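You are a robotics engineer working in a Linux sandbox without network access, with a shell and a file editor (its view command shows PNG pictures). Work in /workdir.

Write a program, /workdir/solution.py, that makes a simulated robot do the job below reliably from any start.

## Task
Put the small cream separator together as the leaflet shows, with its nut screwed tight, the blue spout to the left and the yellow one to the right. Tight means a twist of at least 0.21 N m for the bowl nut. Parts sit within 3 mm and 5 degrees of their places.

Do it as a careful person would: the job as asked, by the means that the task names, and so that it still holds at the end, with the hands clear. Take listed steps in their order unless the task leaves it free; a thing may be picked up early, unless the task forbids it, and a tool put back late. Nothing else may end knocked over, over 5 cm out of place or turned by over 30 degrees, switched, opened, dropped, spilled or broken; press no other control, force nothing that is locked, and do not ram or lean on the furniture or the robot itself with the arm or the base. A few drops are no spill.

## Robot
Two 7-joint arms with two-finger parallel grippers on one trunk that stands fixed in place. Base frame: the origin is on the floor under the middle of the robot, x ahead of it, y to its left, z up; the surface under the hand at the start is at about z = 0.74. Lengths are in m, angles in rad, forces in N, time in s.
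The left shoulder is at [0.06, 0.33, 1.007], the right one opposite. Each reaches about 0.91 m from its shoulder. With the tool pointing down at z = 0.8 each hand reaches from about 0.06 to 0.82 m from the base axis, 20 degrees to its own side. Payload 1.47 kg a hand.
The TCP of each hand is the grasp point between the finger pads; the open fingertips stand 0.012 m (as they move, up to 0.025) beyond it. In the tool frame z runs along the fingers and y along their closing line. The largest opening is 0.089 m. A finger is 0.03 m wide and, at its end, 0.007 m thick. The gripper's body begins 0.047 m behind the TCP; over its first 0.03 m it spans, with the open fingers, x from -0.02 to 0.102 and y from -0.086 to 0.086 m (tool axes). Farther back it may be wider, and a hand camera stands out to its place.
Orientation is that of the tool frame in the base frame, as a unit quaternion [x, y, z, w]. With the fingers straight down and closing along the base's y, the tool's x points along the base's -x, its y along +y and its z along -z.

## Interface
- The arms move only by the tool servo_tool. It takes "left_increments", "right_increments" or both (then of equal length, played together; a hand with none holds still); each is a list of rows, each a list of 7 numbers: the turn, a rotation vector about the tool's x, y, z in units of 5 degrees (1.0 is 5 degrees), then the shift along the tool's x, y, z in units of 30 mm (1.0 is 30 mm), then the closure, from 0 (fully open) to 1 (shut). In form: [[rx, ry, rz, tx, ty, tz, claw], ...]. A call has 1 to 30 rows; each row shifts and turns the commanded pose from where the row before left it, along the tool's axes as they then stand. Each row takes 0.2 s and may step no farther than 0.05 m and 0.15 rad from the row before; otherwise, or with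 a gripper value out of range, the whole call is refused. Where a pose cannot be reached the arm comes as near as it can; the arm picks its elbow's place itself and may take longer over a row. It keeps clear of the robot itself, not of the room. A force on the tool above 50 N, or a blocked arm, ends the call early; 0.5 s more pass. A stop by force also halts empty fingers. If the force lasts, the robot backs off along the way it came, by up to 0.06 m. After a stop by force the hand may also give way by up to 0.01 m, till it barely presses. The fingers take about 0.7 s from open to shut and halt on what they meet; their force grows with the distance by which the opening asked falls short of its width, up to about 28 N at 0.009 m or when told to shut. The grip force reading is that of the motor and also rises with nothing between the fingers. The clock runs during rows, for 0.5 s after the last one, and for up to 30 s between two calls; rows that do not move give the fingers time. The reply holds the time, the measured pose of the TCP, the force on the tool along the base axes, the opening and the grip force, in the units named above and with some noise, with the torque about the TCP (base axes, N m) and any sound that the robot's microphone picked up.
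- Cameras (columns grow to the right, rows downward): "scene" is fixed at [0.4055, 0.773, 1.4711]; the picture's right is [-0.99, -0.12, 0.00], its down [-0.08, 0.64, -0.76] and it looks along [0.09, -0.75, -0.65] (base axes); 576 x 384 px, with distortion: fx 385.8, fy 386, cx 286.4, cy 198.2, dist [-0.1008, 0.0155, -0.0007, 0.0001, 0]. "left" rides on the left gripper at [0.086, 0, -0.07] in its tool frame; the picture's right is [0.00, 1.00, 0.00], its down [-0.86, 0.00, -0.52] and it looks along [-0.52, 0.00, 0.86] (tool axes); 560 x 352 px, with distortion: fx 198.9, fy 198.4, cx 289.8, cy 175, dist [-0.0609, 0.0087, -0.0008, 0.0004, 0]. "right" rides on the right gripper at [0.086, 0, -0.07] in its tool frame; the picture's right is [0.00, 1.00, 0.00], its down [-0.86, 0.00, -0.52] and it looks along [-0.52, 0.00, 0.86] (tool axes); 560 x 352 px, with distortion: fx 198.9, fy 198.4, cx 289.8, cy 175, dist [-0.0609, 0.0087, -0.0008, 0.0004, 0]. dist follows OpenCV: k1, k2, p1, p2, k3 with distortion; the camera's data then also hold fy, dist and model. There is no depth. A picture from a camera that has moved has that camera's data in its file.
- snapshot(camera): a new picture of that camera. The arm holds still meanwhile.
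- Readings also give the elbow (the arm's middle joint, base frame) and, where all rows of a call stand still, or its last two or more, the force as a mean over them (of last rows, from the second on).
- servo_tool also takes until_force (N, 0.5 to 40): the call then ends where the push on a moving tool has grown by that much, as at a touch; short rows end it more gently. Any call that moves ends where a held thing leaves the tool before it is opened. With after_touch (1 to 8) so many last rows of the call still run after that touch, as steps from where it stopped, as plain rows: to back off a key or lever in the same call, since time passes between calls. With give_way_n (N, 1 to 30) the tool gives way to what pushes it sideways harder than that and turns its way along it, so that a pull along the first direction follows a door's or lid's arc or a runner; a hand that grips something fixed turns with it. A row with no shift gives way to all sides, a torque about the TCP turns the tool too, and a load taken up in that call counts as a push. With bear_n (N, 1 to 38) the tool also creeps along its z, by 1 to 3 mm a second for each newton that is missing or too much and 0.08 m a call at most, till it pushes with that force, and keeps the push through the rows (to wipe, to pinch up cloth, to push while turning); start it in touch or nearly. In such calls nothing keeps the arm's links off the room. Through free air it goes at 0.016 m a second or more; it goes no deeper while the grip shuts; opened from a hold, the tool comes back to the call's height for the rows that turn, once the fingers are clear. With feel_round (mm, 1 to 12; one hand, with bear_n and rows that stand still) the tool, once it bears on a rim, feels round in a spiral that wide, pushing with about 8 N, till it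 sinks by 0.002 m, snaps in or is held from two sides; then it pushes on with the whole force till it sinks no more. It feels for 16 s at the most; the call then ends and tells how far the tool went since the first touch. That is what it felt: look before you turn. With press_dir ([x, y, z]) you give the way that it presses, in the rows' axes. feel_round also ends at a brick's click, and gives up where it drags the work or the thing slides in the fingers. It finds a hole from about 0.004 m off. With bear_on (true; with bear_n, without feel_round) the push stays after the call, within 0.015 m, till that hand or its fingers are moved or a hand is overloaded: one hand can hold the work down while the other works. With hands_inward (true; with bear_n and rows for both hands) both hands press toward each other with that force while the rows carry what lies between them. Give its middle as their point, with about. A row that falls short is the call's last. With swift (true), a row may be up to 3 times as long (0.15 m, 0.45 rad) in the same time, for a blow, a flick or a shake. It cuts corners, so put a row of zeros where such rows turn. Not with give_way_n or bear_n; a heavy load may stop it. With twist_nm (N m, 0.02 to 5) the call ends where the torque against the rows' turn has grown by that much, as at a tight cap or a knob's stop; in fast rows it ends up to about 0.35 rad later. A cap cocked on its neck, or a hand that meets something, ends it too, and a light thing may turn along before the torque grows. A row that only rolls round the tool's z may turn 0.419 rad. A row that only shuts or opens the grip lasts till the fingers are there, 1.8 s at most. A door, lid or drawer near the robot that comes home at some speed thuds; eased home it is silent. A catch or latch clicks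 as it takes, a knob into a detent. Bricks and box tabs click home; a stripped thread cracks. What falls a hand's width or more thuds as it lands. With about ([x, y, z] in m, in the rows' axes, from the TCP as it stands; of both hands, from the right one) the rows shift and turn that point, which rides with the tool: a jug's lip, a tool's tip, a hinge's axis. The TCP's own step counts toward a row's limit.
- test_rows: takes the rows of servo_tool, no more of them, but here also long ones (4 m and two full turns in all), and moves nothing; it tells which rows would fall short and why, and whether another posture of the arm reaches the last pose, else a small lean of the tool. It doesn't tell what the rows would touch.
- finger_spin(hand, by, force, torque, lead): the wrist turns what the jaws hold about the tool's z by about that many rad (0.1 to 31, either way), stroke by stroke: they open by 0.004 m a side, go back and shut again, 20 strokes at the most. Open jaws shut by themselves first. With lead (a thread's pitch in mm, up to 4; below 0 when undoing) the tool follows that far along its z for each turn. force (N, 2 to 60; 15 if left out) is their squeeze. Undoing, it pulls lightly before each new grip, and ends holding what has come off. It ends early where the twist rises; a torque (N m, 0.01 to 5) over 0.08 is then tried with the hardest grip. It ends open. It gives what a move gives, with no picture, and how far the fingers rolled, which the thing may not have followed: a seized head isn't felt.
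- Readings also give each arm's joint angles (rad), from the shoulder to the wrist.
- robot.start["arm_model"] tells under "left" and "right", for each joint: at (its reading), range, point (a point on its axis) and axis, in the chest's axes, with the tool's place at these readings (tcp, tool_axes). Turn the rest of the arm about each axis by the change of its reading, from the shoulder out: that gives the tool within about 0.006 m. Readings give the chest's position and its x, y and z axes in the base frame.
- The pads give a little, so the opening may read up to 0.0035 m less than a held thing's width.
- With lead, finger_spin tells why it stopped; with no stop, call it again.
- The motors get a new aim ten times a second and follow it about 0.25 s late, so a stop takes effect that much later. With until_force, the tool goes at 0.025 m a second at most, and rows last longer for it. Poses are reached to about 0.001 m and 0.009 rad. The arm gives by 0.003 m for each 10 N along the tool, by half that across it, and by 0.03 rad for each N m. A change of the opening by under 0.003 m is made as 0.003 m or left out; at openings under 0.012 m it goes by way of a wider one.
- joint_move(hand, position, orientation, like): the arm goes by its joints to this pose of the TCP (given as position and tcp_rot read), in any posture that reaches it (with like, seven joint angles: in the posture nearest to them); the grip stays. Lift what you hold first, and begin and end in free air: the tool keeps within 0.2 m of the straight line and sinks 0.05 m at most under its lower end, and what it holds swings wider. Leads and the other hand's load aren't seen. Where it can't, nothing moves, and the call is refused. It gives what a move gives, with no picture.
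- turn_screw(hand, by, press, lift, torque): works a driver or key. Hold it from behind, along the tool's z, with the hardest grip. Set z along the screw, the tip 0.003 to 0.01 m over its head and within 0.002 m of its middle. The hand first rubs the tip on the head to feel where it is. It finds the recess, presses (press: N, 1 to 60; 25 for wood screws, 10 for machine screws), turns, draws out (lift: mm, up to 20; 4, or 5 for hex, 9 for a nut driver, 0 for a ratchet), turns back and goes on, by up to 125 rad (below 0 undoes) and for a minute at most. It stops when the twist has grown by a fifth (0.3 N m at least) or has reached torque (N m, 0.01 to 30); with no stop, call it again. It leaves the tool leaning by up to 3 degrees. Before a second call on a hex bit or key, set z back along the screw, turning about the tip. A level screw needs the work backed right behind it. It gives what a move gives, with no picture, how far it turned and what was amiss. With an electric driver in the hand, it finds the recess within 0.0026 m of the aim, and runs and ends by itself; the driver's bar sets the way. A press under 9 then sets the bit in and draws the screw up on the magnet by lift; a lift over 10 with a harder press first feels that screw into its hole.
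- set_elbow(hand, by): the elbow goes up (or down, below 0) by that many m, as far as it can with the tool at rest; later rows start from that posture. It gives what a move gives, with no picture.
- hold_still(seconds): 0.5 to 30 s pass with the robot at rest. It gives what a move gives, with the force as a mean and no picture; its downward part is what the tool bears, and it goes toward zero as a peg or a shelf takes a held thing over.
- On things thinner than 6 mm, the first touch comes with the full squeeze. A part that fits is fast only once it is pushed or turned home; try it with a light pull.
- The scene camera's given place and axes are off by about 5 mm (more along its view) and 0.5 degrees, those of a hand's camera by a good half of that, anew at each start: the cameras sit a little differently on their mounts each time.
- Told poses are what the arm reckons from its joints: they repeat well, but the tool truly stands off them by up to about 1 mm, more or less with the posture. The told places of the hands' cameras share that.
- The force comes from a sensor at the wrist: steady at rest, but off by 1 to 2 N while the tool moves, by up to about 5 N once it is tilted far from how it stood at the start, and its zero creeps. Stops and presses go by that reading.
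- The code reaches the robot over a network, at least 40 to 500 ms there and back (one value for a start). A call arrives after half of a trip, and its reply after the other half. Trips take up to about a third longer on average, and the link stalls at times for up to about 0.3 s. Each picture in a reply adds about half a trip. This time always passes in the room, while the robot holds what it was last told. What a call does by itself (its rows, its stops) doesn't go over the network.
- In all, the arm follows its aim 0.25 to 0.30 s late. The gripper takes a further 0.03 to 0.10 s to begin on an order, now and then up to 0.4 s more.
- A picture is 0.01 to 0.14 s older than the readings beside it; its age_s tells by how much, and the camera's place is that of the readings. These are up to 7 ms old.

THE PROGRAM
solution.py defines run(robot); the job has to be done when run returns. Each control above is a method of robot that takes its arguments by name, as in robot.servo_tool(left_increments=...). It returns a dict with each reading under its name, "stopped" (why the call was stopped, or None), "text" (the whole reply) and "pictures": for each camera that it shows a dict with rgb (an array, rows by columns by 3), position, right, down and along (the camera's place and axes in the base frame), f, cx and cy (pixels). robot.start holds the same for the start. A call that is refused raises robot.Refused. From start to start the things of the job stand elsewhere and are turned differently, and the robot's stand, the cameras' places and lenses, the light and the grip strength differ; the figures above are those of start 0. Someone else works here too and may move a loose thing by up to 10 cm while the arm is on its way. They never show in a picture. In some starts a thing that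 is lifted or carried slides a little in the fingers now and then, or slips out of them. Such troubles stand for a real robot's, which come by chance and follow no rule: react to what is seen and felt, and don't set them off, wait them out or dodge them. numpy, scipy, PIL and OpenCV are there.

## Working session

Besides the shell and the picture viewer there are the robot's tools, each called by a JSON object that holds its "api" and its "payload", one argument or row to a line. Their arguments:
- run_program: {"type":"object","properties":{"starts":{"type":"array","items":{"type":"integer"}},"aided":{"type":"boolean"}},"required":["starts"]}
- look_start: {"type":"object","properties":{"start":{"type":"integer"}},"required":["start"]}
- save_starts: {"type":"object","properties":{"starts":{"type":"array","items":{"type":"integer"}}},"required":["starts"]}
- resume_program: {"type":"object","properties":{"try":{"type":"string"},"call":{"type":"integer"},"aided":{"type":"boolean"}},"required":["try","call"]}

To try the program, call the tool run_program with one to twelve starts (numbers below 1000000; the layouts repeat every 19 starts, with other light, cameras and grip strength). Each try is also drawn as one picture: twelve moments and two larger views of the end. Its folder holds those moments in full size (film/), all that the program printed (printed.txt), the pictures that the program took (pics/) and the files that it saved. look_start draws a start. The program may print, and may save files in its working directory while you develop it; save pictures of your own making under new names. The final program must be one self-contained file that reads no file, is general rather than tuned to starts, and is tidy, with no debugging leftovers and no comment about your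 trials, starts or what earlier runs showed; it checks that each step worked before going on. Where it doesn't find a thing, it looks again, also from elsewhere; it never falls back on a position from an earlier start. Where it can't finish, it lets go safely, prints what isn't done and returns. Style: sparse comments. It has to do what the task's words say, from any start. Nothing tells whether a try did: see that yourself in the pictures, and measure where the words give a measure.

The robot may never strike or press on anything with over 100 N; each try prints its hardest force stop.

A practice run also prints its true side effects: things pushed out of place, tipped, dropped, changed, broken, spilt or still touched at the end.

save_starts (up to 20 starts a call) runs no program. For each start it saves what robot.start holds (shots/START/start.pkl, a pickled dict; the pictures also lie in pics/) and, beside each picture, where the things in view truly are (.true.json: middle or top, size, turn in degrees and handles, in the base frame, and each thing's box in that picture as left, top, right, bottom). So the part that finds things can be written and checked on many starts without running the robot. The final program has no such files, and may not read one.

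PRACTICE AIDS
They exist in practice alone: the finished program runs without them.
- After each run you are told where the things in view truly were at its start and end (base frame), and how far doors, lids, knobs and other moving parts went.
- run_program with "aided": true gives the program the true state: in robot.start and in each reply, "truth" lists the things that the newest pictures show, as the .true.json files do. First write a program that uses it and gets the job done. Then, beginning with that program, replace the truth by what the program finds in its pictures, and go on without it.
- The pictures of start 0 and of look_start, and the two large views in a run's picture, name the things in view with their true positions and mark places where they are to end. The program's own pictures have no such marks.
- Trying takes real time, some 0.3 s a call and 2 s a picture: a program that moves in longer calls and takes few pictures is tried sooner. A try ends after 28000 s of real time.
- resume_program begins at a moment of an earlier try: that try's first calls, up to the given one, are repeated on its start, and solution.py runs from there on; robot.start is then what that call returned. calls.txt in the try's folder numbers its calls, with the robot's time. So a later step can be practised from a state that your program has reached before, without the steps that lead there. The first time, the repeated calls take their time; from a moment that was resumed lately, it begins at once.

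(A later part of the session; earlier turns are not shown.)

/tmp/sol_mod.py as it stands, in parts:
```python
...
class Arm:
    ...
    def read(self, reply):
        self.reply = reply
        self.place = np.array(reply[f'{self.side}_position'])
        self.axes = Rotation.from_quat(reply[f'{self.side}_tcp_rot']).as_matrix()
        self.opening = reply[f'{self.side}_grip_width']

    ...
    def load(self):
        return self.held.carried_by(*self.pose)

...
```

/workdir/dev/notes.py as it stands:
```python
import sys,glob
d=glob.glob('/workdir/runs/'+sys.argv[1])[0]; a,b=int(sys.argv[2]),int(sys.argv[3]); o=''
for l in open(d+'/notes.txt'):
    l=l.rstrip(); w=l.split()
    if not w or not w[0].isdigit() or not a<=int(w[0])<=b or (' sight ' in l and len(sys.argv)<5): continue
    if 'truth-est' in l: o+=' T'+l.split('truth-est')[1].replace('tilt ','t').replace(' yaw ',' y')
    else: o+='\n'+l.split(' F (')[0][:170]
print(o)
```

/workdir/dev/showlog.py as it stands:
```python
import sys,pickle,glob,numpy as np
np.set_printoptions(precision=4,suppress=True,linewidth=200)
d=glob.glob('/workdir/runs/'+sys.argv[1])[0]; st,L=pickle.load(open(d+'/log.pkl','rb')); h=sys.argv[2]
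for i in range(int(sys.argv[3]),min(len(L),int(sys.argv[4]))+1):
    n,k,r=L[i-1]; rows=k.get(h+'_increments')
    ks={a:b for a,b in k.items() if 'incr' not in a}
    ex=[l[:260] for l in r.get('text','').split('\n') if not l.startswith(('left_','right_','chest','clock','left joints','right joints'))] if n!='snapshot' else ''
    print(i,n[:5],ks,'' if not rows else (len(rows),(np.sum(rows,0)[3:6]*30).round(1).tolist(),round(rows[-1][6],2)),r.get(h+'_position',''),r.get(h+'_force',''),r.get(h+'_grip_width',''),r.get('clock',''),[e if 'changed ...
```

{"api": "run_program", "payload": {
  "starts": [3,6,8,9,14,16,17,18,19,20,21,23],
  "aided": true
}}

```text
start 3: the program ran to its end; ended at 915 s after 433 calls; force stops 0; side effects: none; picture: runs/018_start3/film.png
truly, at the start (base frame, m): disc carrier middle [0.487, 0.06, 0.763], turned -105.0 degrees; cone disc middle [0.673, 0.369, 0.776], turned -87.0 degrees; cone disc middle [0.677, 0.284, 0.776], turned -87.0 degrees; cone disc middle [0.681, 0.199, 0.776], turned -87.0 degrees; cone disc middle [0.758, 0.373, 0.776], turned -87.0 degrees; cone disc middle [0.762, 0.288, 0.776], turned -87.0 degrees; necked disc middle [0.766, 0.203, 0.783], turned -87.0 degrees; bowl hood middle [0.506, 0.365, 0.771], turned 109.0 degrees; milk spout middle [0.77, -0.053, 0.754], turned 24.0 degrees; cream spout middle [0.563, -0.15, 0.754], turned -149.0 degrees; float chamber middle [0.564, -0.357, 0.763], turned -43.0 degrees; milk float middle [0.58, 0.114, 0.753], turned -14.0 degrees; milk tank middle [0.745, -0.341, 0.772], turned -146.0 degrees; bowl nut middle [0.567, 0.251, 0.746], turned 97.0 degrees
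truly, at the end (base frame, m): milk spout middle [0.63, 0.026, 0.87], turned 90.0 degrees; cream spout middle [0.63, -0.026, 0.892], turned -90.0 degrees; float chamber middle [0.63, 0.0, 0.923], turned -12.0 degrees; milk float middle [0.63, -0.001, 0.931], turned 15.0 degrees; milk tank middle [0.631, 0.0, 0.968], turned -147.0 degrees
truly, parts that move: small separator crank turns from 0 (shut) to 360 (open) degrees: 0 at the start, 0 to 0 on the way, 0 at the end
troubles ['46 TROUBLE the carrier has been moved (None None)']

start 6: the program ran to its end; ended at 951 s after 436 calls; force stops 0; side effects: none; picture: runs/018_start6/film.png
truly, at the start (base frame, m): disc carrier middle [0.529, 0.32, 0.763], turned -171.0 degrees; cone disc middle [0.642, 0.478, 0.776], turned -98.0 degrees; cone disc middle [0.629, 0.394, 0.776], turned -98.0 degrees; cone disc middle [0.617, 0.309, 0.776], turned -98.0 degrees; cone disc middle [0.726, 0.465, 0.776], turned -98.0 degrees; cone disc middle [0.713, 0.381, 0.776], turned -98.0 degrees; necked disc middle [0.701, 0.297, 0.783], turned -98.0 degrees; bowl hood middle [0.459, 0.454, 0.771], turned -155.0 degrees; milk spout middle [0.719, -0.113, 0.754], turned -58.0 degrees; cream spout middle [0.532, -0.042, 0.754], turned -155.0 degrees; float chamber middle [0.481, -0.198, 0.763], turned 92.0 degrees; milk float middle [0.725, 0.031, 0.753], turned 11.0 degrees; milk tank middle [0.71, -0.3, 0.772], turned -167.0 degrees; bowl nut middle [0.49, 0.211, 0.746], turned -37.0 degrees
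truly, at the end (base frame, m): milk spout middle [0.631, 0.126, 0.87], turned 89.0 degrees; cream spout middle [0.631, 0.074, 0.892], turned -90.0 degrees; float chamber middle [0.63, 0.1, 0.923], turned 103.0 degrees; milk float middle [0.631, 0.099, 0.931], turned 1.0 degrees; milk tank middle [0.631, 0.1, 0.968], turned -157.0 degrees
truly, parts that move: small separator crank turns from 0 (shut) to 360 (open) degrees: 0 at the start, 0 to 0 on the way, 0 at the end
troubles ['289 TROUBLE the fingers missed the blue spout (None None)']

start 8: the program ran to its end; ended at 878 s after 413 calls; force stops 0; side effects: none; picture: runs/018_start8/film.png
truly, at the start (base frame, m): disc carrier middle [0.671, 0.123, 0.763], turned 152.0 degrees; cone disc middle [0.61, 0.391, 0.776], turned -90.0 degrees; cone disc middle [0.61, 0.306, 0.776], turned -90.0 degrees; cone disc middle [0.609, 0.221, 0.776], turned -90.0 degrees; cone disc middle [0.695, 0.391, 0.776], turned -90.0 degrees; cone disc middle [0.695, 0.306, 0.776], turned -90.0 degrees; necked disc middle [0.694, 0.221, 0.783], turned -90.0 degrees; bowl hood middle [0.386, 0.364, 0.771], turned -138.0 degrees; milk spout middle [0.648, -0.091, 0.754], turned 172.0 degrees; cream spout middle [0.412, -0.121, 0.754], turned -109.0 degrees; float chamber middle [0.447, -0.384, 0.763], turned 41.0 degrees; milk float middle [0.413, 0.062, 0.753], turned 62.0 degrees; milk tank middle [0.709, -0.328, 0.772], turned -163.0 degrees; bowl nut middle [0.392, 0.177, 0.746], turned -149.0 degrees
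truly, at the end (base frame, m): bowl hood middle [0.53, 0.05, 0.863], turned -158.0 degrees; milk spout middle [0.53, 0.076, 0.87], turned 90.0 degrees; cream spout middle [0.531, 0.024, 0.892], turned -90.0 degrees; float chamber middle [0.531, 0.05, 0.923], turned 71.0 degrees; milk float middle [0.531, 0.049, 0.931], turned 42.0 degrees; milk tank middle [0.532, 0.05, 0.968], turned -123.0 degrees; bowl nut middle [0.53, 0.05, 0.9], turned -157.0 degrees
truly, parts that move: small separator crank turns from 0 (shut) to 360 (open) degrees: 0 at the start, 0 to 0 on the way, 0 at the end
troubles ['230 TROUBLE the fingers missed the nut (None None)']

start 9: the program ran to its end; ended at 908 s after 403 calls; force stops 0; side effects: cs float on the floor; picture: runs/018_start9/film.png
truly, at the start (base frame, m): disc carrier middle [0.404, 0.183, 0.763], turned -18.0 degrees; cone disc middle [0.583, 0.339, 0.776], turned -114.0 degrees; cone disc middle [0.548, 0.261, 0.776], turned -114.0 degrees; cone disc middle [0.513, 0.184, 0.776], turned -114.0 degrees; cone disc middle [0.66, 0.304, 0.776], turned -114.0 degrees; cone disc middle [0.625, 0.226, 0.776], turned -114.0 degrees; necked disc middle [0.59, 0.149, 0.783], turned -114.0 degrees; bowl hood middle [0.405, 0.291, 0.771], turned -119.0 degrees; milk spout middle [0.707, -0.138, 0.754], turned 129.0 degrees; cream spout middle [0.495, -0.209, 0.754], turned 36.0 degrees; float chamber middle [0.483, -0.43, 0.763], turned -39.0 degrees; milk float middle [0.465, 0.057, 0.753], turned -26.0 degrees; milk tank middle [0.72, -0.377, 0.772], turned -155.0 degrees; bowl nut middle [0.445, 0.449, 0.746], turned 97.0 degrees
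truly, at the end (base frame, m): bowl hood middle [0.58, 0.0, 0.863], turned -118.0 degrees; milk spout middle [0.581, 0.026, 0.87], turned 90.0 degrees; cream spout middle [0.581, -0.026, 0.892], turned -90.0 degrees; float chamber middle [0.396, -0.062, 0.774], turned -162.0 degrees; milk float middle [0.402, -0.028, 0.013], turned 134.0 degrees; milk tank middle [0.72, -0.377, 0.772], turned -155.0 degrees; bowl nut middle [0.58, 0.0, 0.9], turned 51.0 degrees; small separator crank middle [0.665, 0.0, 0.771], turned to 0.0 degrees (shut 0.0, open 360.0); drying board middle [0.587, 0.244, 0.764], turned -114.0 degrees; leaflet middle [0.934, 0.024, 0.873], turned -85.0 degrees
truly, parts that move: small separator crank turns from 0 (shut) to 360 (open) degrees: 0 at the start, 0 to 0 on the way, 0 at the end
          ~~~~~~~~~~~~~~~^^^^^^^^^^^^^^^^^^^^^^^^
  File "solution.py", line 289, in edge_match
    return (self.sample(self.project(moved), self.field) * np.c_[nx * nx - ny * ny, 2 * nx * ny]).sum(-1)
            ~~~~~~~~~~~^^^^^^^^^^^^^^^^^^^^^^^^^^^^^^^^^
  File "solution.py", line 254, in sample
    values = cv2.remap(image, grid, None, smooth, borderMode=cv2.BORDER_REPLICATE)
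cv2.error: OpenCV(4.12.0) /io/opencv/modules/imgproc/src/imgwarp.cpp:1713: error: (-215:Assertion failed) dst.cols < SHRT_MAX && dst.rows < SHRT_MAX && src.cols < SHRT_MAX && src.rows < SHRT_MAX in function 'remap'


troubles ['364 TROUBLE the fingers missed the float (None None)']

start 14: the program ran to its end; ended at 1150 s after 600 calls; force stops 0; side effects: none; picture: runs/018_start14/film.png
truly, at the start (base frame, m): disc carrier middle [0.366, 0.419, 0.763], turned -81.0 degrees; cone disc middle [0.467, 0.397, 0.776], turned -66.0 degrees; cone disc middle [0.502, 0.32, 0.776], turned -66.0 degrees; cone disc middle [0.537, 0.242, 0.776], turned -66.0 degrees; cone disc middle [0.544, 0.432, 0.776], turned -66.0 degrees; cone disc middle [0.579, 0.355, 0.776], turned -66.0 degrees; necked disc middle [0.614, 0.277, 0.783], turned -66.0 degrees; bowl hood middle [0.6, 0.556, 0.771], turned -119.0 degrees; milk spout middle [0.495, -0.054, 0.754], turned 79.0 degrees; cream spout middle [0.328, -0.094, 0.754], turned -70.0 degrees; float chamber middle [0.386, -0.302, 0.763], turned -79.0 degrees; milk float middle [0.376, 0.165, 0.753], turned -169.0 degrees; milk tank middle [0.644, -0.246, 0.772], turned -63.0 degrees; bowl nut middle [0.292, 0.166, 0.746], turned 8.0 degrees; small separator crank middle [0.565, 0.1, 0.771], turned to 0.0 degrees (shut 0.0, open 360.0); drying board middle [0.54, 0.337, 0.764], turned -66.0 degrees
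truly, at the end (base frame, m): milk spout middle [0.48, 0.126, 0.87], turned 90.0 degrees; cream spout middle [0.482, 0.074, 0.892], turned -90.0 degrees; float chamber middle [0.481, 0.101, 0.926], turned -45.0 degrees; milk float middle [0.479, 0.102, 0.934], turned -127.0 degrees; milk tank middle [0.644, -0.246, 0.772], turned -63.0 degrees; drying board middle [0.54, 0.337, 0.764], turned -66.0 degrees
truly, parts that move: small separator crank turns from 0 (shut) to 360 (open) degrees: 0 at the start, 0 to 0 on the way, 0 at the end
Stopped because the fingers met something over the float. Not done: float, tank.
troubles ['373 TROUBLE reseat float', '379 TROUBLE the fingers met something over the float (None None)', '402 TROUBLE reseat float', '433 TROUBLE the float does not go home (None None)', '487 TROUBLE the float does not go home (None None)', '517 TROUBLE the float slipped out of the fingers (None stopped in row 7 (right hand): the ']

start 16: the program ran to its end; ended at 993 s after 462 calls; force stops 0; side effects: none; picture: runs/018_start16/film.png
truly, at the start (base frame, m): disc carrier middle [0.378, 0.157, 0.763], turned -27.0 degrees; cone disc middle [0.56, 0.47, 0.776], turned -86.0 degrees; cone disc middle [0.567, 0.385, 0.776], turned -86.0 degrees; cone disc middle [0.573, 0.3, 0.776], turned -86.0 degrees; cone disc middle [0.645, 0.476, 0.776], turned -86.0 degrees; cone disc middle [0.651, 0.391, 0.776], turned -86.0 degrees; necked disc middle [0.658, 0.306, 0.783], turned -86.0 degrees; bowl hood middle [0.441, 0.425, 0.771], turned -61.0 degrees; milk spout middle [0.629, -0.107, 0.754], turned -105.0 degrees; cream spout middle [0.394, 0.016, 0.754], turned -72.0 degrees; float chamber middle [0.433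, -0.259, 0.763], turned -11.0 degrees; milk float middle [0.482, -0.15, 0.753], turned -82.0 degrees; milk tank middle [0.666, -0.297, 0.772], turned -84.0 degrees; bowl nut middle [0.396, 0.29, 0.746], turned -30.0 degrees
truly, at the end (base frame, m): milk spout middle [0.53, 0.125, 0.87], turned 90.0 degrees; cream spout middle [0.53, 0.073, 0.892], turned -90.0 degrees; float chamber middle [0.531, 0.1, 0.923], turned 22.0 degrees; milk float middle [0.531, 0.1, 0.931], turned -82.0 degrees; milk tank middle [0.53, 0.101, 0.968], turned -114.0 degrees; drying board middle [0.609, 0.388, 0.764], turned -86.0 degrees
truly, parts that move: small separator crank turns from 0 (shut) to 360 (open) degrees: 0 at the start, 0 to 0 on the way, 0 at the end
troubles ['48 TROUBLE the carrier has been moved (None None)', '73 TROUBLE the carrier slipped out of the fingers (stopped in row 5 (left hand): the held ', '238 TROUBLE the necked disc slipped out of the fingers (stopped in row 5 (left hand): the ']

start 17: the program ran to its end; ended at 833 s after 388 calls; force stops 0; side effects: none; picture: runs/018_start17/film.png
truly, at the start (base frame, m): disc carrier middle [0.461, 0.129, 0.763], turned 156.0 degrees; cone disc middle [0.643, 0.329, 0.776], turned -95.0 degrees; cone disc middle [0.636, 0.245, 0.776], turned -95.0 degrees; cone disc middle [0.629, 0.16, 0.776], turned -95.0 degrees; cone disc middle [0.728, 0.323, 0.776], turned -95.0 degrees; cone disc middle [0.721, 0.238, 0.776], turned -95.0 degrees; necked disc middle [0.714, 0.153, 0.783], turned -95.0 degrees; bowl hood middle [0.447, 0.294, 0.771], turned 55.0 degrees; milk spout middle [0.711, -0.186, 0.754], turned -130.0 degrees; cream spout middle [0.481, -0.197, 0.754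], turned 169.0 degrees; float chamber middle [0.456, -0.336, 0.763], turned 3.0 degrees; milk float middle [0.406, -0.051, 0.753], turned -6.0 degrees; milk tank middle [0.72, -0.397, 0.772], turned 165.0 degrees; bowl nut middle [0.484, 0.378, 0.746], turned 36.0 degrees; drying board middle [0.679, 0.241, 0.764], turned -95.0 degrees
truly, at the end (base frame, m): bowl hood middle [0.58, -0.001, 0.863], turned 55.0 degrees; cream spout middle [0.58, -0.026, 0.892], turned -90.0 degrees; float chamber middle [0.58, 0.0, 0.923], turned 13.0 degrees; milk float middle [0.579, -0.001, 0.931], turned -6.0 degrees; bowl nut middle [0.58, 0.0, 0.9], turned -2.0 degrees
truly, parts that move: small separator crank turns from 0 (shut) to 360 (open) degrees: 0 at the start, 0 to 0 on the way, 0 at the end
troubles []

start 18: the program ran to its end; ended at 1391 s after 732 calls; force stops 0; side effects: none; picture: runs/018_start18/film.png
truly, at the start (base frame, m): disc carrier middle [0.473, 0.157, 0.763], turned 178.0 degrees; cone disc middle [0.615, 0.344, 0.776], turned -101.0 degrees; cone disc middle [0.599, 0.261, 0.776], turned -101.0 degrees; cone disc middle [0.583, 0.177, 0.776], turned -101.0 degrees; cone disc middle [0.698, 0.328, 0.776], turned -101.0 degrees; cone disc middle [0.682, 0.245, 0.776], turned -101.0 degrees; necked disc middle [0.666, 0.161, 0.783], turned -101.0 degrees; bowl hood middle [0.461, 0.298, 0.771], turned -64.0 degrees; milk spout middle [0.571, -0.196, 0.754], turned -75.0 degrees; cream spout middle [0.411, -0.196, 0.754], turned 2.0 degrees; float chamber middle [0.422, -0.345, 0.763], turned 4.0 degrees; milk float middle [0.427, -0.022, 0.753], turned 68.0 degrees; milk tank middle [0.732, -0.321,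 0.772], turned 7.0 degrees; bowl nut middle [0.41, 0.216, 0.746], turned -3.0 degrees
truly, at the end (base frame, m): milk spout middle [0.529, 0.026, 0.87], turned 90.0 degrees; cream spout middle [0.529, -0.027, 0.892], turned -89.0 degrees; float chamber middle [0.528, -0.002, 0.926], turned 26.0 degrees; milk float middle [0.53, 0.0, 0.934], turned 74.0 degrees; milk tank middle [0.371, -0.12, 0.772], turned 25.0 degrees
truly, parts that move: small separator crank turns from 0 (shut) to 360 (open) degrees: 0 at the start, 0 to 0 on the way, 0 at the end
Stopped because the tank does not go home. Not done: tank.
troubles ['326 TROUBLE the chamber has been moved (None None)', '436 TROUBLE the tank does not go home (None None)', '494 TROUBLE the tank does not go home (None None)', '545 TROUBLE the tank does not go home (None None)', '571 TROUBLE the tank slipped out of the fingers (stopped in row 8 (left hand): the held th', '625 TROUBLE the tank does not go home (None None)']

start 19: the program ran to its end; ended at 1024 s after 442 calls; force stops 0; side effects: none; picture: runs/018_start19/film.png
truly, at the start (base frame, m): disc carrier middle [0.384, -0.011, 0.763], turned -21.0 degrees; cone disc middle [0.522, 0.377, 0.776], turned -97.0 degrees; cone disc middle [0.512, 0.292, 0.776], turned -97.0 degrees; cone disc middle [0.502, 0.208, 0.776], turned -97.0 degrees; cone disc middle [0.606, 0.367, 0.776], turned -97.0 degrees; cone disc middle [0.596, 0.282, 0.776], turned -97.0 degrees; necked disc middle [0.587, 0.198, 0.783], turned -97.0 degrees; bowl hood middle [0.36, 0.295, 0.771], turned -88.0 degrees; milk spout middle [0.709, -0.063, 0.754], turned -108.0 degrees; cream spout middle [0.476, -0.178, 0.754], turned -82.0 degrees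; float chamber middle [0.425, -0.406, 0.763], turned -71.0 degrees; milk float middle [0.387, 0.105, 0.753], turned -28.0 degrees; milk tank middle [0.652, -0.307, 0.772], turned -116.0 degrees; bowl nut middle [0.434, 0.273, 0.746], turned 84.0 degrees; small separator crank middle [0.615, 0.05, 0.771], turned to 0.0 degrees (shut 0.0, open 360.0)
truly, at the end (base frame, m): milk spout middle [0.53, 0.077, 0.87], turned 91.0 degrees; cream spout middle [0.531, 0.025, 0.892], turned -90.0 degrees; float chamber middle [0.53, 0.051, 0.923], turned -41.0 degrees; milk float middle [0.531, 0.05, 0.931], turned -18.0 degrees; drying board middle [0.554, 0.287, 0.764], turned -97.0 degrees
truly, parts that move: small separator crank turns from 0 (shut) to 360 (open) degrees: 0 at the start, 0 to 0 on the way, 0 at the end
troubles ['306 TROUBLE the yellow spout slipped out of the fingers (None stopped in row 6 (right hand', '330 TROUBLE the yellow spout slipped out of the fingers (None stopped in row 7 (right hand']

start 20: the program ran to its end; ended at 936 s after 393 calls; force stops 0; side effects: none; picture: runs/018_start20/film.png
truly, at the start (base frame, m): disc carrier middle [0.371, 0.095, 0.763], turned 4.0 degrees; cone disc middle [0.406, 0.373, 0.776], turned -79.0 degrees; cone disc middle [0.421, 0.29, 0.776], turned -79.0 degrees; cone disc middle [0.437, 0.206, 0.776], turned -79.0 degrees; cone disc middle [0.489, 0.389, 0.776], turned -79.0 degrees; cone disc middle [0.505, 0.305, 0.776], turned -79.0 degrees; necked disc middle [0.521, 0.222, 0.783], turned -79.0 degrees; bowl hood middle [0.645, 0.117, 0.771], turned 180.0 degrees; milk spout middle [0.612, -0.118, 0.754], turned 154.0 degrees; cream spout middle [0.38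, -0.172, 0.754], turned 116.0 degrees; float chamber middle [0.402, -0.477, 0.763], turned 114.0 degrees; milk float middle [0.317, 0.222, 0.753], turned -145.0 degrees; milk tank middle [0.567, -0.294, 0.772], turned 8.0 degrees; bowl nut middle [0.295, 0.071, 0.746], turned 148.0 degrees; drying board middle [0.463, 0.298, 0.764], turned -79.0 degrees; small separator crank middle [0.565, 0.0, 0.771], turned to 0.0 degrees (shut 0.0, open 360.0)
truly, at the end (base frame, m): milk spout middle [0.481, 0.026, 0.87], turned 90.0 degrees; cream spout middle [0.481, -0.025, 0.892], turned -90.0 degrees; float chamber middle [0.481, 0.0, 0.923], turned 155.0 degrees; milk float middle [0.48, 0.0, 0.931], turned -145.0 degrees; milk tank middle [0.481, 0.001, 0.968], turned 18.0 degrees; drying board middle [0.463, 0.298, 0.764], turned -79.0 degrees
truly, parts that move: small separator crank turns from 0 (shut) to 360 (open) degrees: 0 at the start, 0 to 0 on the way, 0 at the end
troubles []

start 21: the program ran to its end; ended at 1012 s after 431 calls; force stops 0; side effects: none; picture: runs/018_start21/film.png
truly, at the start (base frame, m): disc carrier middle [0.823, 0.413, 0.763], turned 52.0 degrees; cone disc middle [0.612, 0.47, 0.776], turned -85.0 degrees; cone disc middle [0.62, 0.385, 0.776], turned -85.0 degrees; cone disc middle [0.628, 0.3, 0.776], turned -85.0 degrees; cone disc middle [0.697, 0.478, 0.776], turned -85.0 degrees; cone disc middle [0.705, 0.393, 0.776], turned -85.0 degrees; necked disc middle [0.712, 0.308, 0.783], turned -85.0 degrees; bowl hood middle [0.458, 0.479, 0.771], turned 24.0 degrees; milk spout middle [0.762, -0.032, 0.754], turned 138.0 degrees; cream spout middle [0.54, 0.003, 0.754], turned -53.0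 degrees; float chamber middle [0.498, -0.21, 0.763], turned -79.0 degrees; milk float middle [0.481, 0.214, 0.753], turned -76.0 degrees; milk tank middle [0.693, -0.28, 0.772], turned -148.0 degrees; bowl nut middle [0.531, 0.288, 0.746], turned -49.0 degrees
truly, at the end (base frame, m): milk spout middle [0.631, 0.176, 0.87], turned 90.0 degrees; cream spout middle [0.633, 0.124, 0.892], turned -86.0 degrees; float chamber middle [0.631, 0.151, 0.923], turned -60.0 degrees; milk float middle [0.63, 0.151, 0.931], turned -86.0 degrees; milk tank middle [0.632, 0.151, 0.968], turned -137.0 degrees
truly, parts that move: small separator crank turns from 0 (shut) to 360 (open) degrees: 0 at the start, 0 to 0 on the way, 0 at the end
troubles ['242 TROUBLE the fingers missed the nut (None None)']

start 23: the program ran to its end; ended at 843 s after 394 calls; force stops 0; side effects: none; picture: runs/018_start23/film.png
truly, at the start (base frame, m): disc carrier middle [0.706, 0.096, 0.763], turned -13.0 degrees; cone disc middle [0.548, 0.351, 0.776], turned -75.0 degrees; cone disc middle [0.57, 0.269, 0.776], turned -75.0 degrees; cone disc middle [0.591, 0.187, 0.776], turned -75.0 degrees; cone disc middle [0.63, 0.373, 0.776], turned -75.0 degrees; cone disc middle [0.652, 0.291, 0.776], turned -75.0 degrees; necked disc middle [0.673, 0.208, 0.783], turned -75.0 degrees; bowl hood middle [0.438, 0.256, 0.771], turned -159.0 degrees; milk spout middle [0.657, -0.163, 0.754], turned 32.0 degrees; cream spout middle [0.494, -0.153, 0.754], turned 88.0 degrees; float chamber middle [0.375, -0.273, 0.763], turned -93.0 degrees; milk float middle [0.384, 0.02, 0.753], turned 166.0 degrees; milk tank middle [0.53, -0.34, 0.772], turned -9.0 degrees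; bowl nut middle [0.353, 0.086, 0.746], turned 3.0 degrees; small separator crank middle [0.615, 0.0, 0.771], turned to 0.0 degrees (shut 0.0, open 360.0); drying board middle [0.611, 0.28, 0.764], turned -75.0 degrees
truly, at the end (base frame, m): bowl hood middle [0.53, 0.0, 0.863], turned -169.0 degrees; milk spout middle [0.53, 0.026, 0.87], turned 90.0 degrees; cream spout middle [0.53, -0.026, 0.892], turned -91.0 degrees; float chamber middle [0.53, 0.0, 0.923], turned -83.0 degrees; milk float middle [0.531, 0.001, 0.931], turned 166.0 degrees; milk tank middle [0.531, 0.0, 0.968], turned 11.0 degrees; bowl nut middle [0.53, 0.0, 0.9], turned -12.0 degrees
truly, parts that move: small separator crank turns from 0 (shut) to 360 (open) degrees: 0 at the start, 0 to 0 on the way, 0 at the end
troubles []
```

```bash
cd /workdir; python dev/notes.py 018_start9 335 420 | cut -c1-200; echo; python dev/showlog.py 018_start9 left 358 402 | cut -c1-210 | grep -v "snaps\|hold_"
```

```text
336 confirm chamber ([0.4831 -0.4292 0.7400] [-0.2 0.2 0.0] 0.000 0.473) T [-0.1 -0.8 0.0] t0 y-39.0
338 down [-0.6 0.4 -1.0]
339 closed 0.051 0.052 d [-0.5 0.3 -0.6]
344 inspect [1.3 -0.0 46.7] change [0.7 -0.0 0.3] rot [0.0 1.8 0.0] 0.582 T [-0.1 -0.0 -0.2] t0 y-19.0
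347 seat chamber 0 offset [0.0 0.0 0.0] touched True gap [0.3 -0.5 0.2] T [-0.1 -0.2 -0.2] t0 y-19.0
354 after chamber [0.8 0.2 0.2] lean 1.6 turn 0 0.602 T [0.6 -0.8 -0.1] t0 y-19.0
354 PLAN float right cost 0.416 tilt 0.000 yaw 50.0 aside 0.000 [0.6 0.0 0.9] clock 816.5
360 confirm float ([0.4649 0.0569 0.7400] [0.1 -0.5 0.0] 0.000 0.472) T [0.1 0.1 0.1] t0 y-26.0
362 down [0.1 0.5 -0.3]
363 closed 0.000 0.013 d [0.1 0.5 -0.1]
364 TROUBLE the fingers missed the float (None None)
379 STOCK 2 of 2 ()
379 PLAN float right cost 0.423 tilt 0.000 yaw 30.0 aside 0.000 [0.6 0.0 0.9] clock 855.0
384 confirm float ([0.4360 0.1516 0.7400] [-0.3 -0.7 0.0] 0.000 0.448) T [0.0 0.4 0.1] t0 y-32.0
386 down [0.2 -0.2 -0.5]
387 closed 0.013 0.013 d [-0.3 0.2 -0.5]
392 inspect [-0.0 -0.0 41.7] change [-0.2 -0.0 -0.9] rot [0.0 -3.1 -0.0] 0.203 T [-0.0 -0.3 -0.7] t0 y-32.0
396 seat float 0 offset [0.0 0.0 0.0] touched True gap [0.0 0.4 1.1] T [-0.6 -0.5 -0.9] t0 y-32.0
403 after float [-1.4 -0.5 2.7] lean 0.327 turn 0 0.061
403 Traceback (most recent call last):
403 END real 1268.8 cpu 51.0

358 servo {'until_force': 4}  [0.3297, 0.4592, 1.08] [-0.4, 0.2, -0.1] 0.0455 829.5 []
361 servo {}  [0.3297, 0.4592, 1.08] [-0.3, 0.1, -0.3] 0.0455 832.2 []
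362 servo {'until_force': 3.5}  [0.3297, 0.4592, 1.08] [-0.3, 0.1, -0.2] 0.0455 836.7 []
363 servo {}  [0.3297, 0.4592, 1.08] [-0.3, 0.1, -0.2] 0.0455 837.9 []
364 servo {}  [0.3297, 0.4592, 1.08] [-0.2, 0.1, -0.1] 0.0455 839.0 []
365 servo {}  [0.3298, 0.4592, 1.0799] [-0.1, 0.1, -0.4] 0.0455 841.4 []
366 servo {}  [0.3298, 0.4591, 1.08] [-0.3, 0.4, -0.4] 0.0455 845.0 []
369 servo {}  [0.3297, 0.4592, 1.08] [-0.2, 0.4, -0.5] 0.0455 849.1 []
372 servo {}  [0.3297, 0.4592, 1.08] [-0.2, 0.3, -0.4] 0.0455 851.6 []
373 servo {}  [0.3298, 0.4591, 1.0799] [-0.4, 0.4, -0.3] 0.0455 855.0 []
374 servo {} (8, [206.3, 89.8, 78.2], 0.98) [0.5501, 0.3691, 1.0457] [-0.3, 0.4, -0.2] 0.001 857.3 []
377 servo {} (9, [0.1, 259.5, -0.3], 0.98) [0.5499, 0.1097, 1.0456] [-0.4, 0.3, -0.1] 0.001 861.5 []
380 servo {} (1, [6.7, -0.0, -12.5], 0.98) [0.5498, 0.1102, 1.0603] [-0.3, 0.3, -0.2] 0.001 867.9 []
381 servo {} (13, [-204.9, -350.0, -75.9], 0.98) [0.3297, 0.4614, 1.0793] [-0.5, 0.3, -0.2] 0.001 871.2 []
382 servo {}  [0.3299, 0.4609, 1.0793] [-0.4, 0.2, -0.2] 0.001 876.8 []
385 servo {}  [0.33, 0.4609, 1.0793] [-0.5, 0.2, -0.3] 0.001 879.5 []
386 servo {'until_force': 3.5}  [0.3299, 0.4609, 1.0793] [-0.5, 0.2, -0.4] 0.001 884.0 []
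387 servo {}  [0.33, 0.4609, 1.0793] [-0.4, 0.1, -0.2] 0.001 885.4 []
388 servo {}  [0.33, 0.4609, 1.0793] [-0.6, 0.1, -0.2] 0.001 887.7 []
389 servo {}  [0.3301, 0.4609, 1.0793] [-0.4, 0.3, -0.3] 0.001 889.5 []
390 servo {}  [0.3305, 0.4609, 1.0793] [-0.4, 0.2, -0.1] 0.001 891.6 []
393 servo {}  [0.3304, 0.4611, 1.0793] [-0.4, 0.3, -0.3] 0.001 894.3 []
394 servo {}  [0.3304, 0.461, 1.0793] [-0.5, 0.3, -0.4] 0.001 895.7 []
395 servo {}  [0.3304, 0.461, 1.0793] [-0.3, 0.2, -0.3] 0.001 897.0 []
396 servo {'until_force': 3.5}  [0.3304, 0.461, 1.0793] [-0.4, 0.2, -0.4] 0.001 901.2 ['TOUCH']
397 servo {}  [0.3304, 0.461, 1.0793] [-0.4, 0.3, -0.3] 0.001 902.4 []
398 servo {}  [0.3304, 0.461, 1.0793] [-0.4, 0.2, -0.3] 0.001 903.7 []
401 servo {}  [0.3304, 0.461, 1.0793] [-0.4, 0.0, -0.2] 0.001 906.5 ['heard: thud, thud']
```

```bash
cd /workdir && python dev/notes.py 018_start14 300 410 | cut -c1-200; echo; python dev/notes.py 018_start18 340 440 | cut -c1-200; echo; python dev/notes.py 018_start21 290 440 | cut -c1-200
```

```text
302 after blue spout [0.6 0.2 -0.2] lean 0.169 turn 0 0.643
302 bearing 90.0 T [-0.2 -0.1 0.2] t0 y90.0
302 PLAN yellow spout right cost 0.406 tilt 0.000 yaw 110.2 aside 0.000 [0.5 0.1 0.9] clock 677.5
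306 confirm yellow spout ([0.3196 -0.0698 0.7400] [-0.2 -0.2 0.0] -69.8 0.647) T [0.6 0.6 0.0] t0 y-70.0
308 down [0.4 -0.2 -0.6]
309 closed 0.016 0.016 d [0.4 -0.2 -0.6]
314 inspect [68.1 0.3 29.6] change [-0.3 0.3 -0.6] rot [0.7 -0.1 -0.0] 0.599 T [-0.4 0.0 -0.2] t0 y-89.0
320 seat yellow spout 0 offset [0.0 0.0 0.0] touched True gap [-0.1 0.6 0.5] T [-0.8 0.3 -0.7] t0 y-90.0
327 after yellow spout [-0.2 1.2 0.4] lean 1.1 turn 0 0.661
327 bearing -91.6 T [0.2 0.2 0.1] t0 y-90.0
327 PLAN chamber right cost 0.065 tilt 0.000 yaw 0.000 aside 0.000 [0.5 0.1 0.9] clock 714.4
331 confirm chamber ([0.3852 -0.3019 0.7400] [-0.3 -0.1 0.0] 0.000 0.606) T [0.8 -0.1 0.0] t0 y-79.0
333 down [0.4 0.2 -0.3]
334 closed 0.051 0.052 d [0.4 0.2 -0.2]
339 inspect [-0.5 -0.0 47.4] change [-0.0 -0.0 0.3] rot [0.1 2.0 0.0] 0.575 T [0.4 0.6 -0.1] t0 y-49.0
343 seat chamber 0 offset [0.0 0.0 0.0] touched True gap [0.1 -0.2 1.6] T [0.3 0.7 0.4] t2 y-49.0
350 after chamber [0.7 0.9 0.2] lean 1.9 turn 0 0.684 T [0.3 0.6 -0.1] t0 y-49.0
350 PLAN float right cost 0.287 tilt 0.000 yaw 60.0 aside 0.000 [0.5 0.1 0.9] clock 748.9
356 confirm float ([0.3759 0.1645 0.7400] [0.2 -0.9 0.0] 0.000 0.499) T [0.1 0.5 0.1] t0 y-169.0
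358 down [0.1 0.5 -0.5]
359 closed 0.013 0.013 d [0.1 0.6 -0.5]
364 inspect [-0.2 0.1 42.3] change [0.4 0.1 -0.3] rot [-0.0 1.7 -0.0] 0.188 T [0.5 0.4 -0.6] t0 y-169.0
366 seat float 0 offset [0.0 0.0 0.0] touched True gap [0.4 0.3 0.9] T [0.4 0.3 -0.7] t2 y-169.0
373 after float [0.5 0.6 3.3] lean 5.3 turn 0 0.408 T [0.4 0.6 -0.1] t7 y-167.0
373 PLAN float left cost 0.000 tilt 0.000 yaw -30.0 aside 0.000 [0.5 0.1 0.9] clock 639.3
373 TROUBLE reseat float T [0.4 0.6 -0.1] t7 y-167.0
378 down [0.2 -0.5 7.7]
379 TROUBLE the fingers met something over the float (None None)
402 after float [0.6 2.0 3.6] lean 6.6 turn 0 0.448 T [0.4 -0.4 -0.3] t7 y-167.0
402 STOCK 2 of 2 ((float chamber (0.480 0.103 0.926) 7) (milk float (0.481 0.100 0.934) 7))
402 PLAN float right cost 0.002 tilt 0.000 yaw 50.0 aside 0.000 [0.5 0.1 0.9] clock 825.8
402 TROUBLE reseat float T [0.4 -0.4 -0.3] t7 y-167.0
407 down [1.0 -0.7 1.5]
408 closed 0.013 0.013 d [1.0 -0.7 1.4]


341 STOCK 3 of 3 ()
341 PLAN chamber right cost 0.046 tilt 0.000 yaw 0.000 aside 0.000 [0.5 -0.0 0.9] clock 722.8
346 confirm chamber ([0.4717 -0.3067 0.7400] [-0.1 1.3 0.0] 0.000 0.576) T [0.3 -0.3 0.0] t0 y4.0
348 down [0.0 0.8 -0.7]
349 closed 0.052 0.052 d [-0.1 0.7 -0.6]
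354 inspect [0.2 0.0 47.0] change [0.1 0.0 0.3] rot [0.0 1.6 0.0] 0.552 T [0.5 0.2 0.5] t0 y24.0
357 seat chamber 0 offset [0.0 0.0 0.0] touched True gap [-0.4 0.0 -0.2] T [0.8 0.1 0.2] t0 y24.0
364 after chamber [-0.1 0.2 0.1] lean 1.4 turn 0 0.668 T [0.8 0.2 -0.1] t0 y24.0
364 PLAN float right cost 2.1 tilt 40.0 yaw 30.0 aside 0.000 [0.3999 0.0597 0.7400] clock 770.8
370 confirm float ([0.4267 -0.0217 0.7400] [-0.5 0.4 0.0] 0.000 0.420) T [0.3 -0.3 0.1] t0 y68.0
372 down [-0.1 0.6 -1.0]
373 closed 0.013 0.013 d [0.0 0.7 -1.2]
379 PLAN float right cost 0.010 tilt 0.000 yaw 50.0 aside 0.000 [0.5 -0.0 0.9] clock 814.4
385 confirm float ([0.4037 0.0616 0.7400] [3.1 1.7 0.0] 0.000 0.401) T [0.3 0.4 0.1] t0 y72.0
387 down [0.5 0.5 -0.6]
388 closed 0.013 0.013 d [0.4 0.3 -0.7]
393 inspect [-0.1 -0.3 43.3] change [0.5 -0.3 0.8] rot [-0.0 4.0 0.0] 0.142 T [0.6 0.8 1.1] t1 y74.0
395 seat float 0 offset [0.0 0.0 0.0] touched True gap [-0.2 -0.2 0.5] T [1.3 1.4 0.6] t4 y74.0
402 after float [0.1 -0.3 -1.1] lean 3.8 turn 0 0.175 T [0.0 -0.3 4.3] t9 y74.0
402 PLAN tank right cost 0.056 tilt 0.000 yaw 40.0 aside 0.062 [0.5 -0.0 0.9] clock 853.0
406 confirm tank ([0.7316 -0.3216 0.7400] [-0.3 0.2 0.0] 0.000 0.503) T [0.4 0.6 0.0] t0 y7.0
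408 down [0.4 0.3 -0.9]
409 closed 0.005 0.006 d [0.2 0.2 -1.1]
414 inspect [0.6 62.1 72.9] change [1.0 -0.4 0.9] rot [0.6 0.3 -0.0] 0.523 T [-0.5 0.4 -0.5] t1 y14.0
416 seat tank 0 offset [0.0 0.0 0.0] touched True gap [0.5 -0.1 6.8] T [-0.1 -0.5 0.1] t1 y14.0
419 inspect [0.7 62.4 72.6] change [0.0 0.2 -0.2] rot [-0.2 0.0 0.0] 0.518 T [0.6 -0.1 -0.3] t0 y14.0
421 seat tank 1 offset [0.0 0.0 0.0] touched True gap [-0.1 0.5 6.0] T [0.0 -0.1 0.4] t1 y14.0
424 inspect [0.5 62.5 72.5] change [-0.2 0.1 -0.1] rot [-0.1 -0.2 0.0] 0.541 T [0.0 0.0 -0.4] t0 y14.0
429 seat tank 2 offset [0.0 0.0 0.0] touched True gap [0.4 0.0 5.7] T [-0.3 -0.6 -0.1] t1 y14.0
432 inspect [0.4 62.5 72.5] change [-0.1 0.0 -0.0] rot [-0.0 -0.1 0.0] 0.540 T [0.3 -0.2 -0.5] t0 y14.0
435 seat tank 3 offset [0.0 0.0 0.0] touched True gap [-0.2 0.4 6.5] T [0.4 -0.2 0.5] t1 y14.0
436 TROUBLE the tank does not go home (None None)


290 spin None 14.0 6 159.4 [0.0 -0.5 1.0]
294 spin None 14.0 6 156.0 [0.0 -0.4 0.0]
296 spin the twist at the wrist rose to the torque asked for 9.1 6 154.0 [0.1 -0.3 0.7]
302 after nut [0.2 -0.2 -8.5] lean 2.8 turn 0 0.538 T [0.0 0.3 -1.0] t0 y-58.0
302 PLAN blue spout left cost 2.5 tilt 10.0 yaw 318.6 aside 0.000 [0.6 0.1 0.9] clock 760.0
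305 confirm blue spout ([0.7819 -0.0495 0.7400] [0.1 -0.4 0.0] 138.6 0.663) T [-0.4 0.3 0.0] t0 y138.0
307 down [-0.7 -0.0 -0.1]
308 closed 0.016 0.016 d [-0.1 -0.5 0.7]
313 inspect [63.6 0.1 43.5] change [-0.4 0.1 0.7] rot [-0.8 -1.5 -0.0] 0.639 T [0.1 0.5 -0.4] t0 y90.0
319 seat blue spout 0 offset [-0.0 0.1 0.0] touched True gap [0.7 -0.2 4.7] T [0.4 0.4 -2.7] t2 y90.0
322 inspect [62.0 0.2 46.2] change [-1.6 0.1 2.8] rot [0.6 -3.6 0.0] 0.660 T [-0.1 0.8 -0.2] t2 y90.0
325 seat blue spout 1 offset [0.1 -0.0 0.0] touched True gap [0.2 0.2 1.5] T [0.5 0.2 -0.5] t2 y90.0
332 after blue spout [0.6 0.2 -0.1] lean 0.365 turn 0 0.712
332 bearing 90.0 T [-0.5 0.1 0.3] t0 y90.0
332 PLAN yellow spout left cost 1.6 tilt 0.000 yaw -10.0 aside -0.046 [0.6 0.1 0.9] clock 817.0
336 confirm yellow spout ([0.5245 0.0242 0.7400] [-0.3 -0.3 0.0] -53.4 0.597) T [-0.0 -0.3 0.0] t0 y-53.0
338 down [0.2 0.5 -0.3]
339 closed 0.005 0.005 d [0.0 0.5 -0.6]
344 inspect [0.6 -46.0 44.6] change [0.5 0.3 -0.5] rot [-0.4 0.1 3.8] 0.487 T [2.1 0.7 -0.8] t0 y-90.0
347 seat yellow spout 0 offset [0.0 0.0 0.0] touched True gap [1.0 -0.5 0.6] T [1.7 0.7 -0.6] t0 y-87.0
354 after yellow spout [1.5 0.1 -0.1] lean 0.091 turn 0 0.657
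354 bearing -90.1 T [1.6 0.2 0.2] t0 y-87.0
354 PLAN chamber right cost 1.7 tilt 25.0 yaw 20.0 aside 0.000 [0.6 0.1 0.9] clock 536.3
359 confirm chamber ([0.4971 -0.2095 0.7400] [0.6 0.6 0.0] 0.000 0.537) T [0.9 -0.5 0.0] t0 y-79.0
361 down [1.0 0.3 -0.6]
362 closed 0.051 0.052 d [0.9 0.1 -0.4]
367 inspect [-15.6 0.1 44.8] change [-0.2 0.1 1.6] rot [-0.1 2.8 -0.0] 0.494 T [1.1 0.7 1.2] t0 y-60.0
370 seat chamber 0 offset [0.0 0.0 0.0] touched True gap [0.6 1.0 0.7] T [0.6 0.2 1.3] t3 y-60.0
377 after chamber [1.0 1.0 0.1] lean 2.3 turn 0 0.594 T [1.7 -0.3 -0.0] t0 y-60.0
377 PLAN float left cost 0.061 tilt 0.000 yaw 10.0 aside 0.000 [0.6 0.1 0.9] clock 863.9
384 confirm float ([0.4814 0.2137 0.7400] [0.3 -1.3 0.0] 0.000 0.463) T [-0.4 0.3 0.1] t0 y-76.0
386 down [-0.6 0.2 -0.0]
387 closed 0.013 0.013 d [-0.6 0.1 -0.0]
392 inspect [0.4 -0.1 42.9] change [-0.1 -0.1 -0.2] rot [-0.0 0.5 -0.0] 0.202 T [0.5 0.2 0.3] t0 y-86.0
397 seat float 0 offset [0.0 0.0 0.0] touched True gap [-0.1 0.6 0.2] T [-0.2 0.0 -0.0] t0 y-86.0
404 after float [-0.5 1.1 0.3] lean 1.5 turn 0 0.353 T [0.2 0.0 -0.1] t0 y-86.0
404 PLAN tank right cost 1.9 tilt 25.0 yaw 0.000 aside -0.062 [0.6 0.1 0.9] clock 910.2
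409 confirm tank ([0.6925 -0.2794 0.7400] [0.1 -1.0 0.0] 0.000 0.598) T [0.5 -0.6 0.0] t0 y-148.0
411 down [0.4 0.5 -0.6]
412 closed 0.006 0.006 d [0.4 0.4 -0.3]
417 inspect [-25.2 -63.6 64.1] change [-0.9 -1.1 -2.3] rot [1.1 0.2 0.0] 0.623 T [0.8 0.5 -0.2] t1 y-136.0
422 seat tank 0 offset [0.0 0.0 0.0] touched True gap [0.9 0.2 0.2] T [0.5 0.5 -0.4] t1 y-137.0
429 after tank [1.5 1.2 0.3] lean 0.092 turn 0 0.695 T [0.4 0.1 -0.3] t0 y-137.0
431 END real 1399.9 cpu 56.4
```

```bash
cd /workdir && cat > dev/flrel.py <<'E'
import sys,glob,pickle,re,numpy as np
from scipy.spatial.transform import Rotation as R
np.set_printoptions(precision=1,suppress=True,linewidth=200)
SEP=__import__('json').load(open('/workdir/dev/sep.json'))
for pat in sys.argv[1:]:
  for d in sorted(glob.glob('/workdir/runs/'+pat)):
    N=open(d+'/notes.txt').read().split('\n')
    ev=[int(l.split()[0]) for l in N if 'seat float' in l][:1]
    if not ev: continue
    h=[l.split()[3] for l in N if 'PLAN float' in l and int(l.split()[0])<ev[0]][-1]
    st,L=pickle.load(open(d+'/log.pkl','rb')); c=ev[0]; i=int(d.split('start')[1])%19
    o=d[-11:]+' '+h[0]
    for k in (c-1,c,c+1):
        r=L[k][2]; p=np.array(r[h+'_position']); A=R.from_quat(r[h+'_tcp_rot']).as_matrix()
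        ch=[t for t in (r.get('truth') or []) if t['name']=='float chamber']
        tip=p+A[:,2]*.02
        o+=f" | {((tip-[*SEP[i],.74])*1e3)} w{r[h+'_grip_width']*1e3:.1f} F{np.array(r[h+'_force'])}"+(f" ch{(np.array(ch[0]['centre'][:2])-SEP[i])*1e3}t{ch[0].get('tilt')}" if ch else '')
    print(o)
E
python dev/flrel.py '017*' '018*'
```

```text
017_start11 l | [  0.3  -0.3 200.8] w12.8 F[-0.4  0.3  0.1] ch[0. 0.]t0 | [  0.3  -0.4 200.8] w16.0 F[-0.3  0.3 -0.2] ch[ 0. -1.]t0 | [ -0.2  -0.2 231.3] w16.0 F[-0.2  0.3 -0.1] ch[ 0. -1.]t0
017_start12 l | [  0.7   0.1 200.4] w12.9 F[ 0.6  0.4 -0.6] ch[0. 0.]t0 | [  0.7   0.2 200.5] w15.9 F[ 0.3  0.2 -0.7] ch[0. 1.]t0 | [  0.5   0.6 230.8] w16.3 F[ 0.6  0.8 -0.7] ch[0. 0.]t0
017_start13 l | [  1.5   0.5 200.9] w12.8 F[0.1 0.3 0.6] ch[1. 1.]t0 | [  0.5   0.1 201.1] w16.4 F[-0.1  0.4  0.4] ch[0. 1.]t0 | [  1.    0.3 230.9] w16.7 F[-0.1  0.4  0. ] ch[0. 1.]t0
017_start15 r | [  0.9   0.9 203.7] w12.8 F[-0.3 -0.9  0.6] ch[0. 0.]t0 | [  0.9   0.9 203.6] w16.0 F[-0.3 -0.7  0.1] ch[1. 1.]t0 | [  1.    0.5 234.2] w16.0 F[-0.6 -0.7  0. ] ch[1. 1.]t0
/017_start4 r | [  0.9   0.5 202.9] w12.8 F[0.3 0.  0.5] ch[0. 1.]t0 | [  0.8   0.5 202.9] w15.2 F[0.1 0.  0. ] ch[0. 0.]t0 | [  0.4   0.2 232.3] w15.2 F[ 0.1  0.  -0.3] ch[0. 0.]t0
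/017_start5 l | [  1.8  -1.6 200.5] w12.9 F[-1.  -0.7  0.3] ch[1. 0.]t0 | [  1.7  -1.5 200.5] w15.9 F[-1.  -0.6 -0.3] ch[ 1. -1.]t0 | [  1.6  -1.3 230.8] w16.5 F[-0.9 -0.7 -0.5] ch[ 1. -1.]t0
/017_start7 l | [  0.2   1.  200.8] w12.7 F[0.2 0.5 0.5] ch[1. 0.]t0 | [  0.3   0.9 201. ] w16.4 F[0.3 0.3 0.8] ch[1. 0.]t0 | [  0.1   1.5 230.8] w16.4 F[0.4 0.5 0.3] ch[0. 1.]t0
/017_start8 r | [ -0.6  -1.  201.1] w12.7 F[-0.5  0.8  1. ] ch[0. 0.]t0 | [ -0.7  -1.8 201.6] w16.1 F[-0.4  1.2  1.4] ch[-1. -1.]t0 | [ -1.   -1.5 231.1] w16.8 F[-0.2  0.8  0.9] ch[-1. -1.]t0
/017_start9 r | [  1.    0.8 200.9] w12.9 F[ 0.  -0.1  0.5] ch[0. 0.]t0 | [  1.    0.7 200.9] w16.4 F[-0.3 -0.3  0. ] ch[1. 0.]t0 | [  0.8   1.1 230. ] w16.8 F[ 0.   0.  -0.2] ch[1. 0.]t0
018_start14 r | [  1.    1.4 201.1] w12.8 F[0.1 0.  0.5] ch[0. 1.]t0 | [  0.7   1.3 200.9] w16.0 F[ 0.1 -0.1  0.4] ch[1. 1.]t0 | [  0.7   0.9 231.7] w16.8 F[ 0.  -0.3 -0.2] ch[-1.  3.]t7
018_start16 l | [  1.1  -0.2 200.6] w12.8 F[-0.8 -1.2  0.6] ch[1. 1.]t0 | [  1.1  -0.1 200.6] w16.4 F[-0.8 -1.1 -0.1] ch[1. 0.]t0 | [  0.7   0.5 231.1] w16.4 F[-0.6 -1.1 -0.3] ch[1. 0.]t0
018_start17 r | [ -0.5   0.2 201.9] w12.7 F[ 0.9 -0.4  0.5] ch[0. 0.]t0 | [ -0.4   0.2 201.9] w15.5 F[ 0.9 -0.3  0. ] ch[0. 0.]t0 | [ -0.7   0.8 232.1] w15.5 F[ 0.9 -0.4 -0.1] ch[0. 0.]t0
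018_start18 r | [  0.8   0.8 201.7] w12.9 F[-0.1 -0.4  0.5] ch[0. 0.]t0 | [  0.8   0.8 201.7] w16.0 F[-0.1 -0.3  0.3] ch[0. 0.]t0 | [  0.9   0.2 231.4] w16.0 F[-0.3 -0.5 -0.2] ch[ 0. -1.]t0
018_start19 l | [ -0.   -0.1 200.7] w12.7 F[0.  0.3 0.4] ch[1. 1.]t0 | [ -0.   -0.1 200.6] w15.5 F[0.1 0.3 0.3] ch[0. 0.]t0 | [ -0.2   0.2 231.4] w15.5 F[ 0.   0.1 -0.3] ch[0. 0.]t0
018_start20 l | [  0.1   0.4 200.9] w12.8 F[-0.9 -0.8  1.9] ch[1. 1.]t0 | [  0.2   0.4 200.9] w16.5 F[-0.3 -0.8  1.5] ch[1. 0.]t0 | [ -0.7   0.4 231.3] w16.7 F[-0.1 -0.9  1.1] ch[1. 0.]t0
018_start21 l | [  0.    0.9 201.1] w12.8 F[-0.5  0.   0.4] ch[2. 1.]t0 | [  0.    0.8 201.2] w16.1 F[-0.3 -0.4  0.2] ch[1. 1.]t0 | [  0.1   0.9 231.6] w16.5 F[-0.6 -0.2 -0.4] ch[1. 1.]t0
018_start23 r | [  0.6  -0.1 201.4] w12.8 F[1.2 0.5 1.1] ch[0. 0.]t0 | [ -0.3  -0.6 201.7] w16.0 F[1.1 0.8 0.8] ch[0. 0.]t0 | [  0.2  -1.1 232.2] w16.0 F[0.9 1.3 0.4] ch[0. 0.]t0
/018_start3 r | [  0.8  -0.7 201.6] w12.8 F[ 0.3 -0.3  0.9] ch[1. 0.]t0 | [  0.8  -0.7 201.7] w16.4 F[ 0.4 -0.3  0.7] ch[1. 0.]t0 | [  0.5  -0.3 231.3] w16.8 F[0.6 0.1 0.3] ch[0. 0.]t0
/018_start6 l | [  1.4  -1.4 200.4] w12.8 F[0.  0.2 0.4] ch[ 0. -1.]t0 | [  1.4  -1.4 200.4] w16.0 F[-0.2  0.2  0.4] ch[ 1. -1.]t0 | [  1.2  -2.  231. ] w16.8 F[-0.2  0.1  0.1] ch[ 1. -1.]t0
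/018_start8 r | [  0.8  -0.9 200.1] w12.7 F[-0.4  0.8  0.9] ch[2. 0.]t0 | [  0.8  -0.8 200.3] w15.1 F[-0.3  1.2  1.5] ch[1. 0.]t0 | [ -0.3  -1.  232.1] w15.6 F[-0.3  0.9  0.6] ch[1. 0.]t0
/018_start9 r | [ -0.4  -0.1 200.7] w12.9 F[0.  0.1 0.3] ch[1. 0.]t0 | [ -0.4  -0.9 201.3] w16.1 F[0.4 0.1 1.2] ch[1. 0.]t0 | [ -0.8  -0.5 230.9] w16.1 F[ 0.1  0.1 -0.8] ch[1. 0.]t0
```

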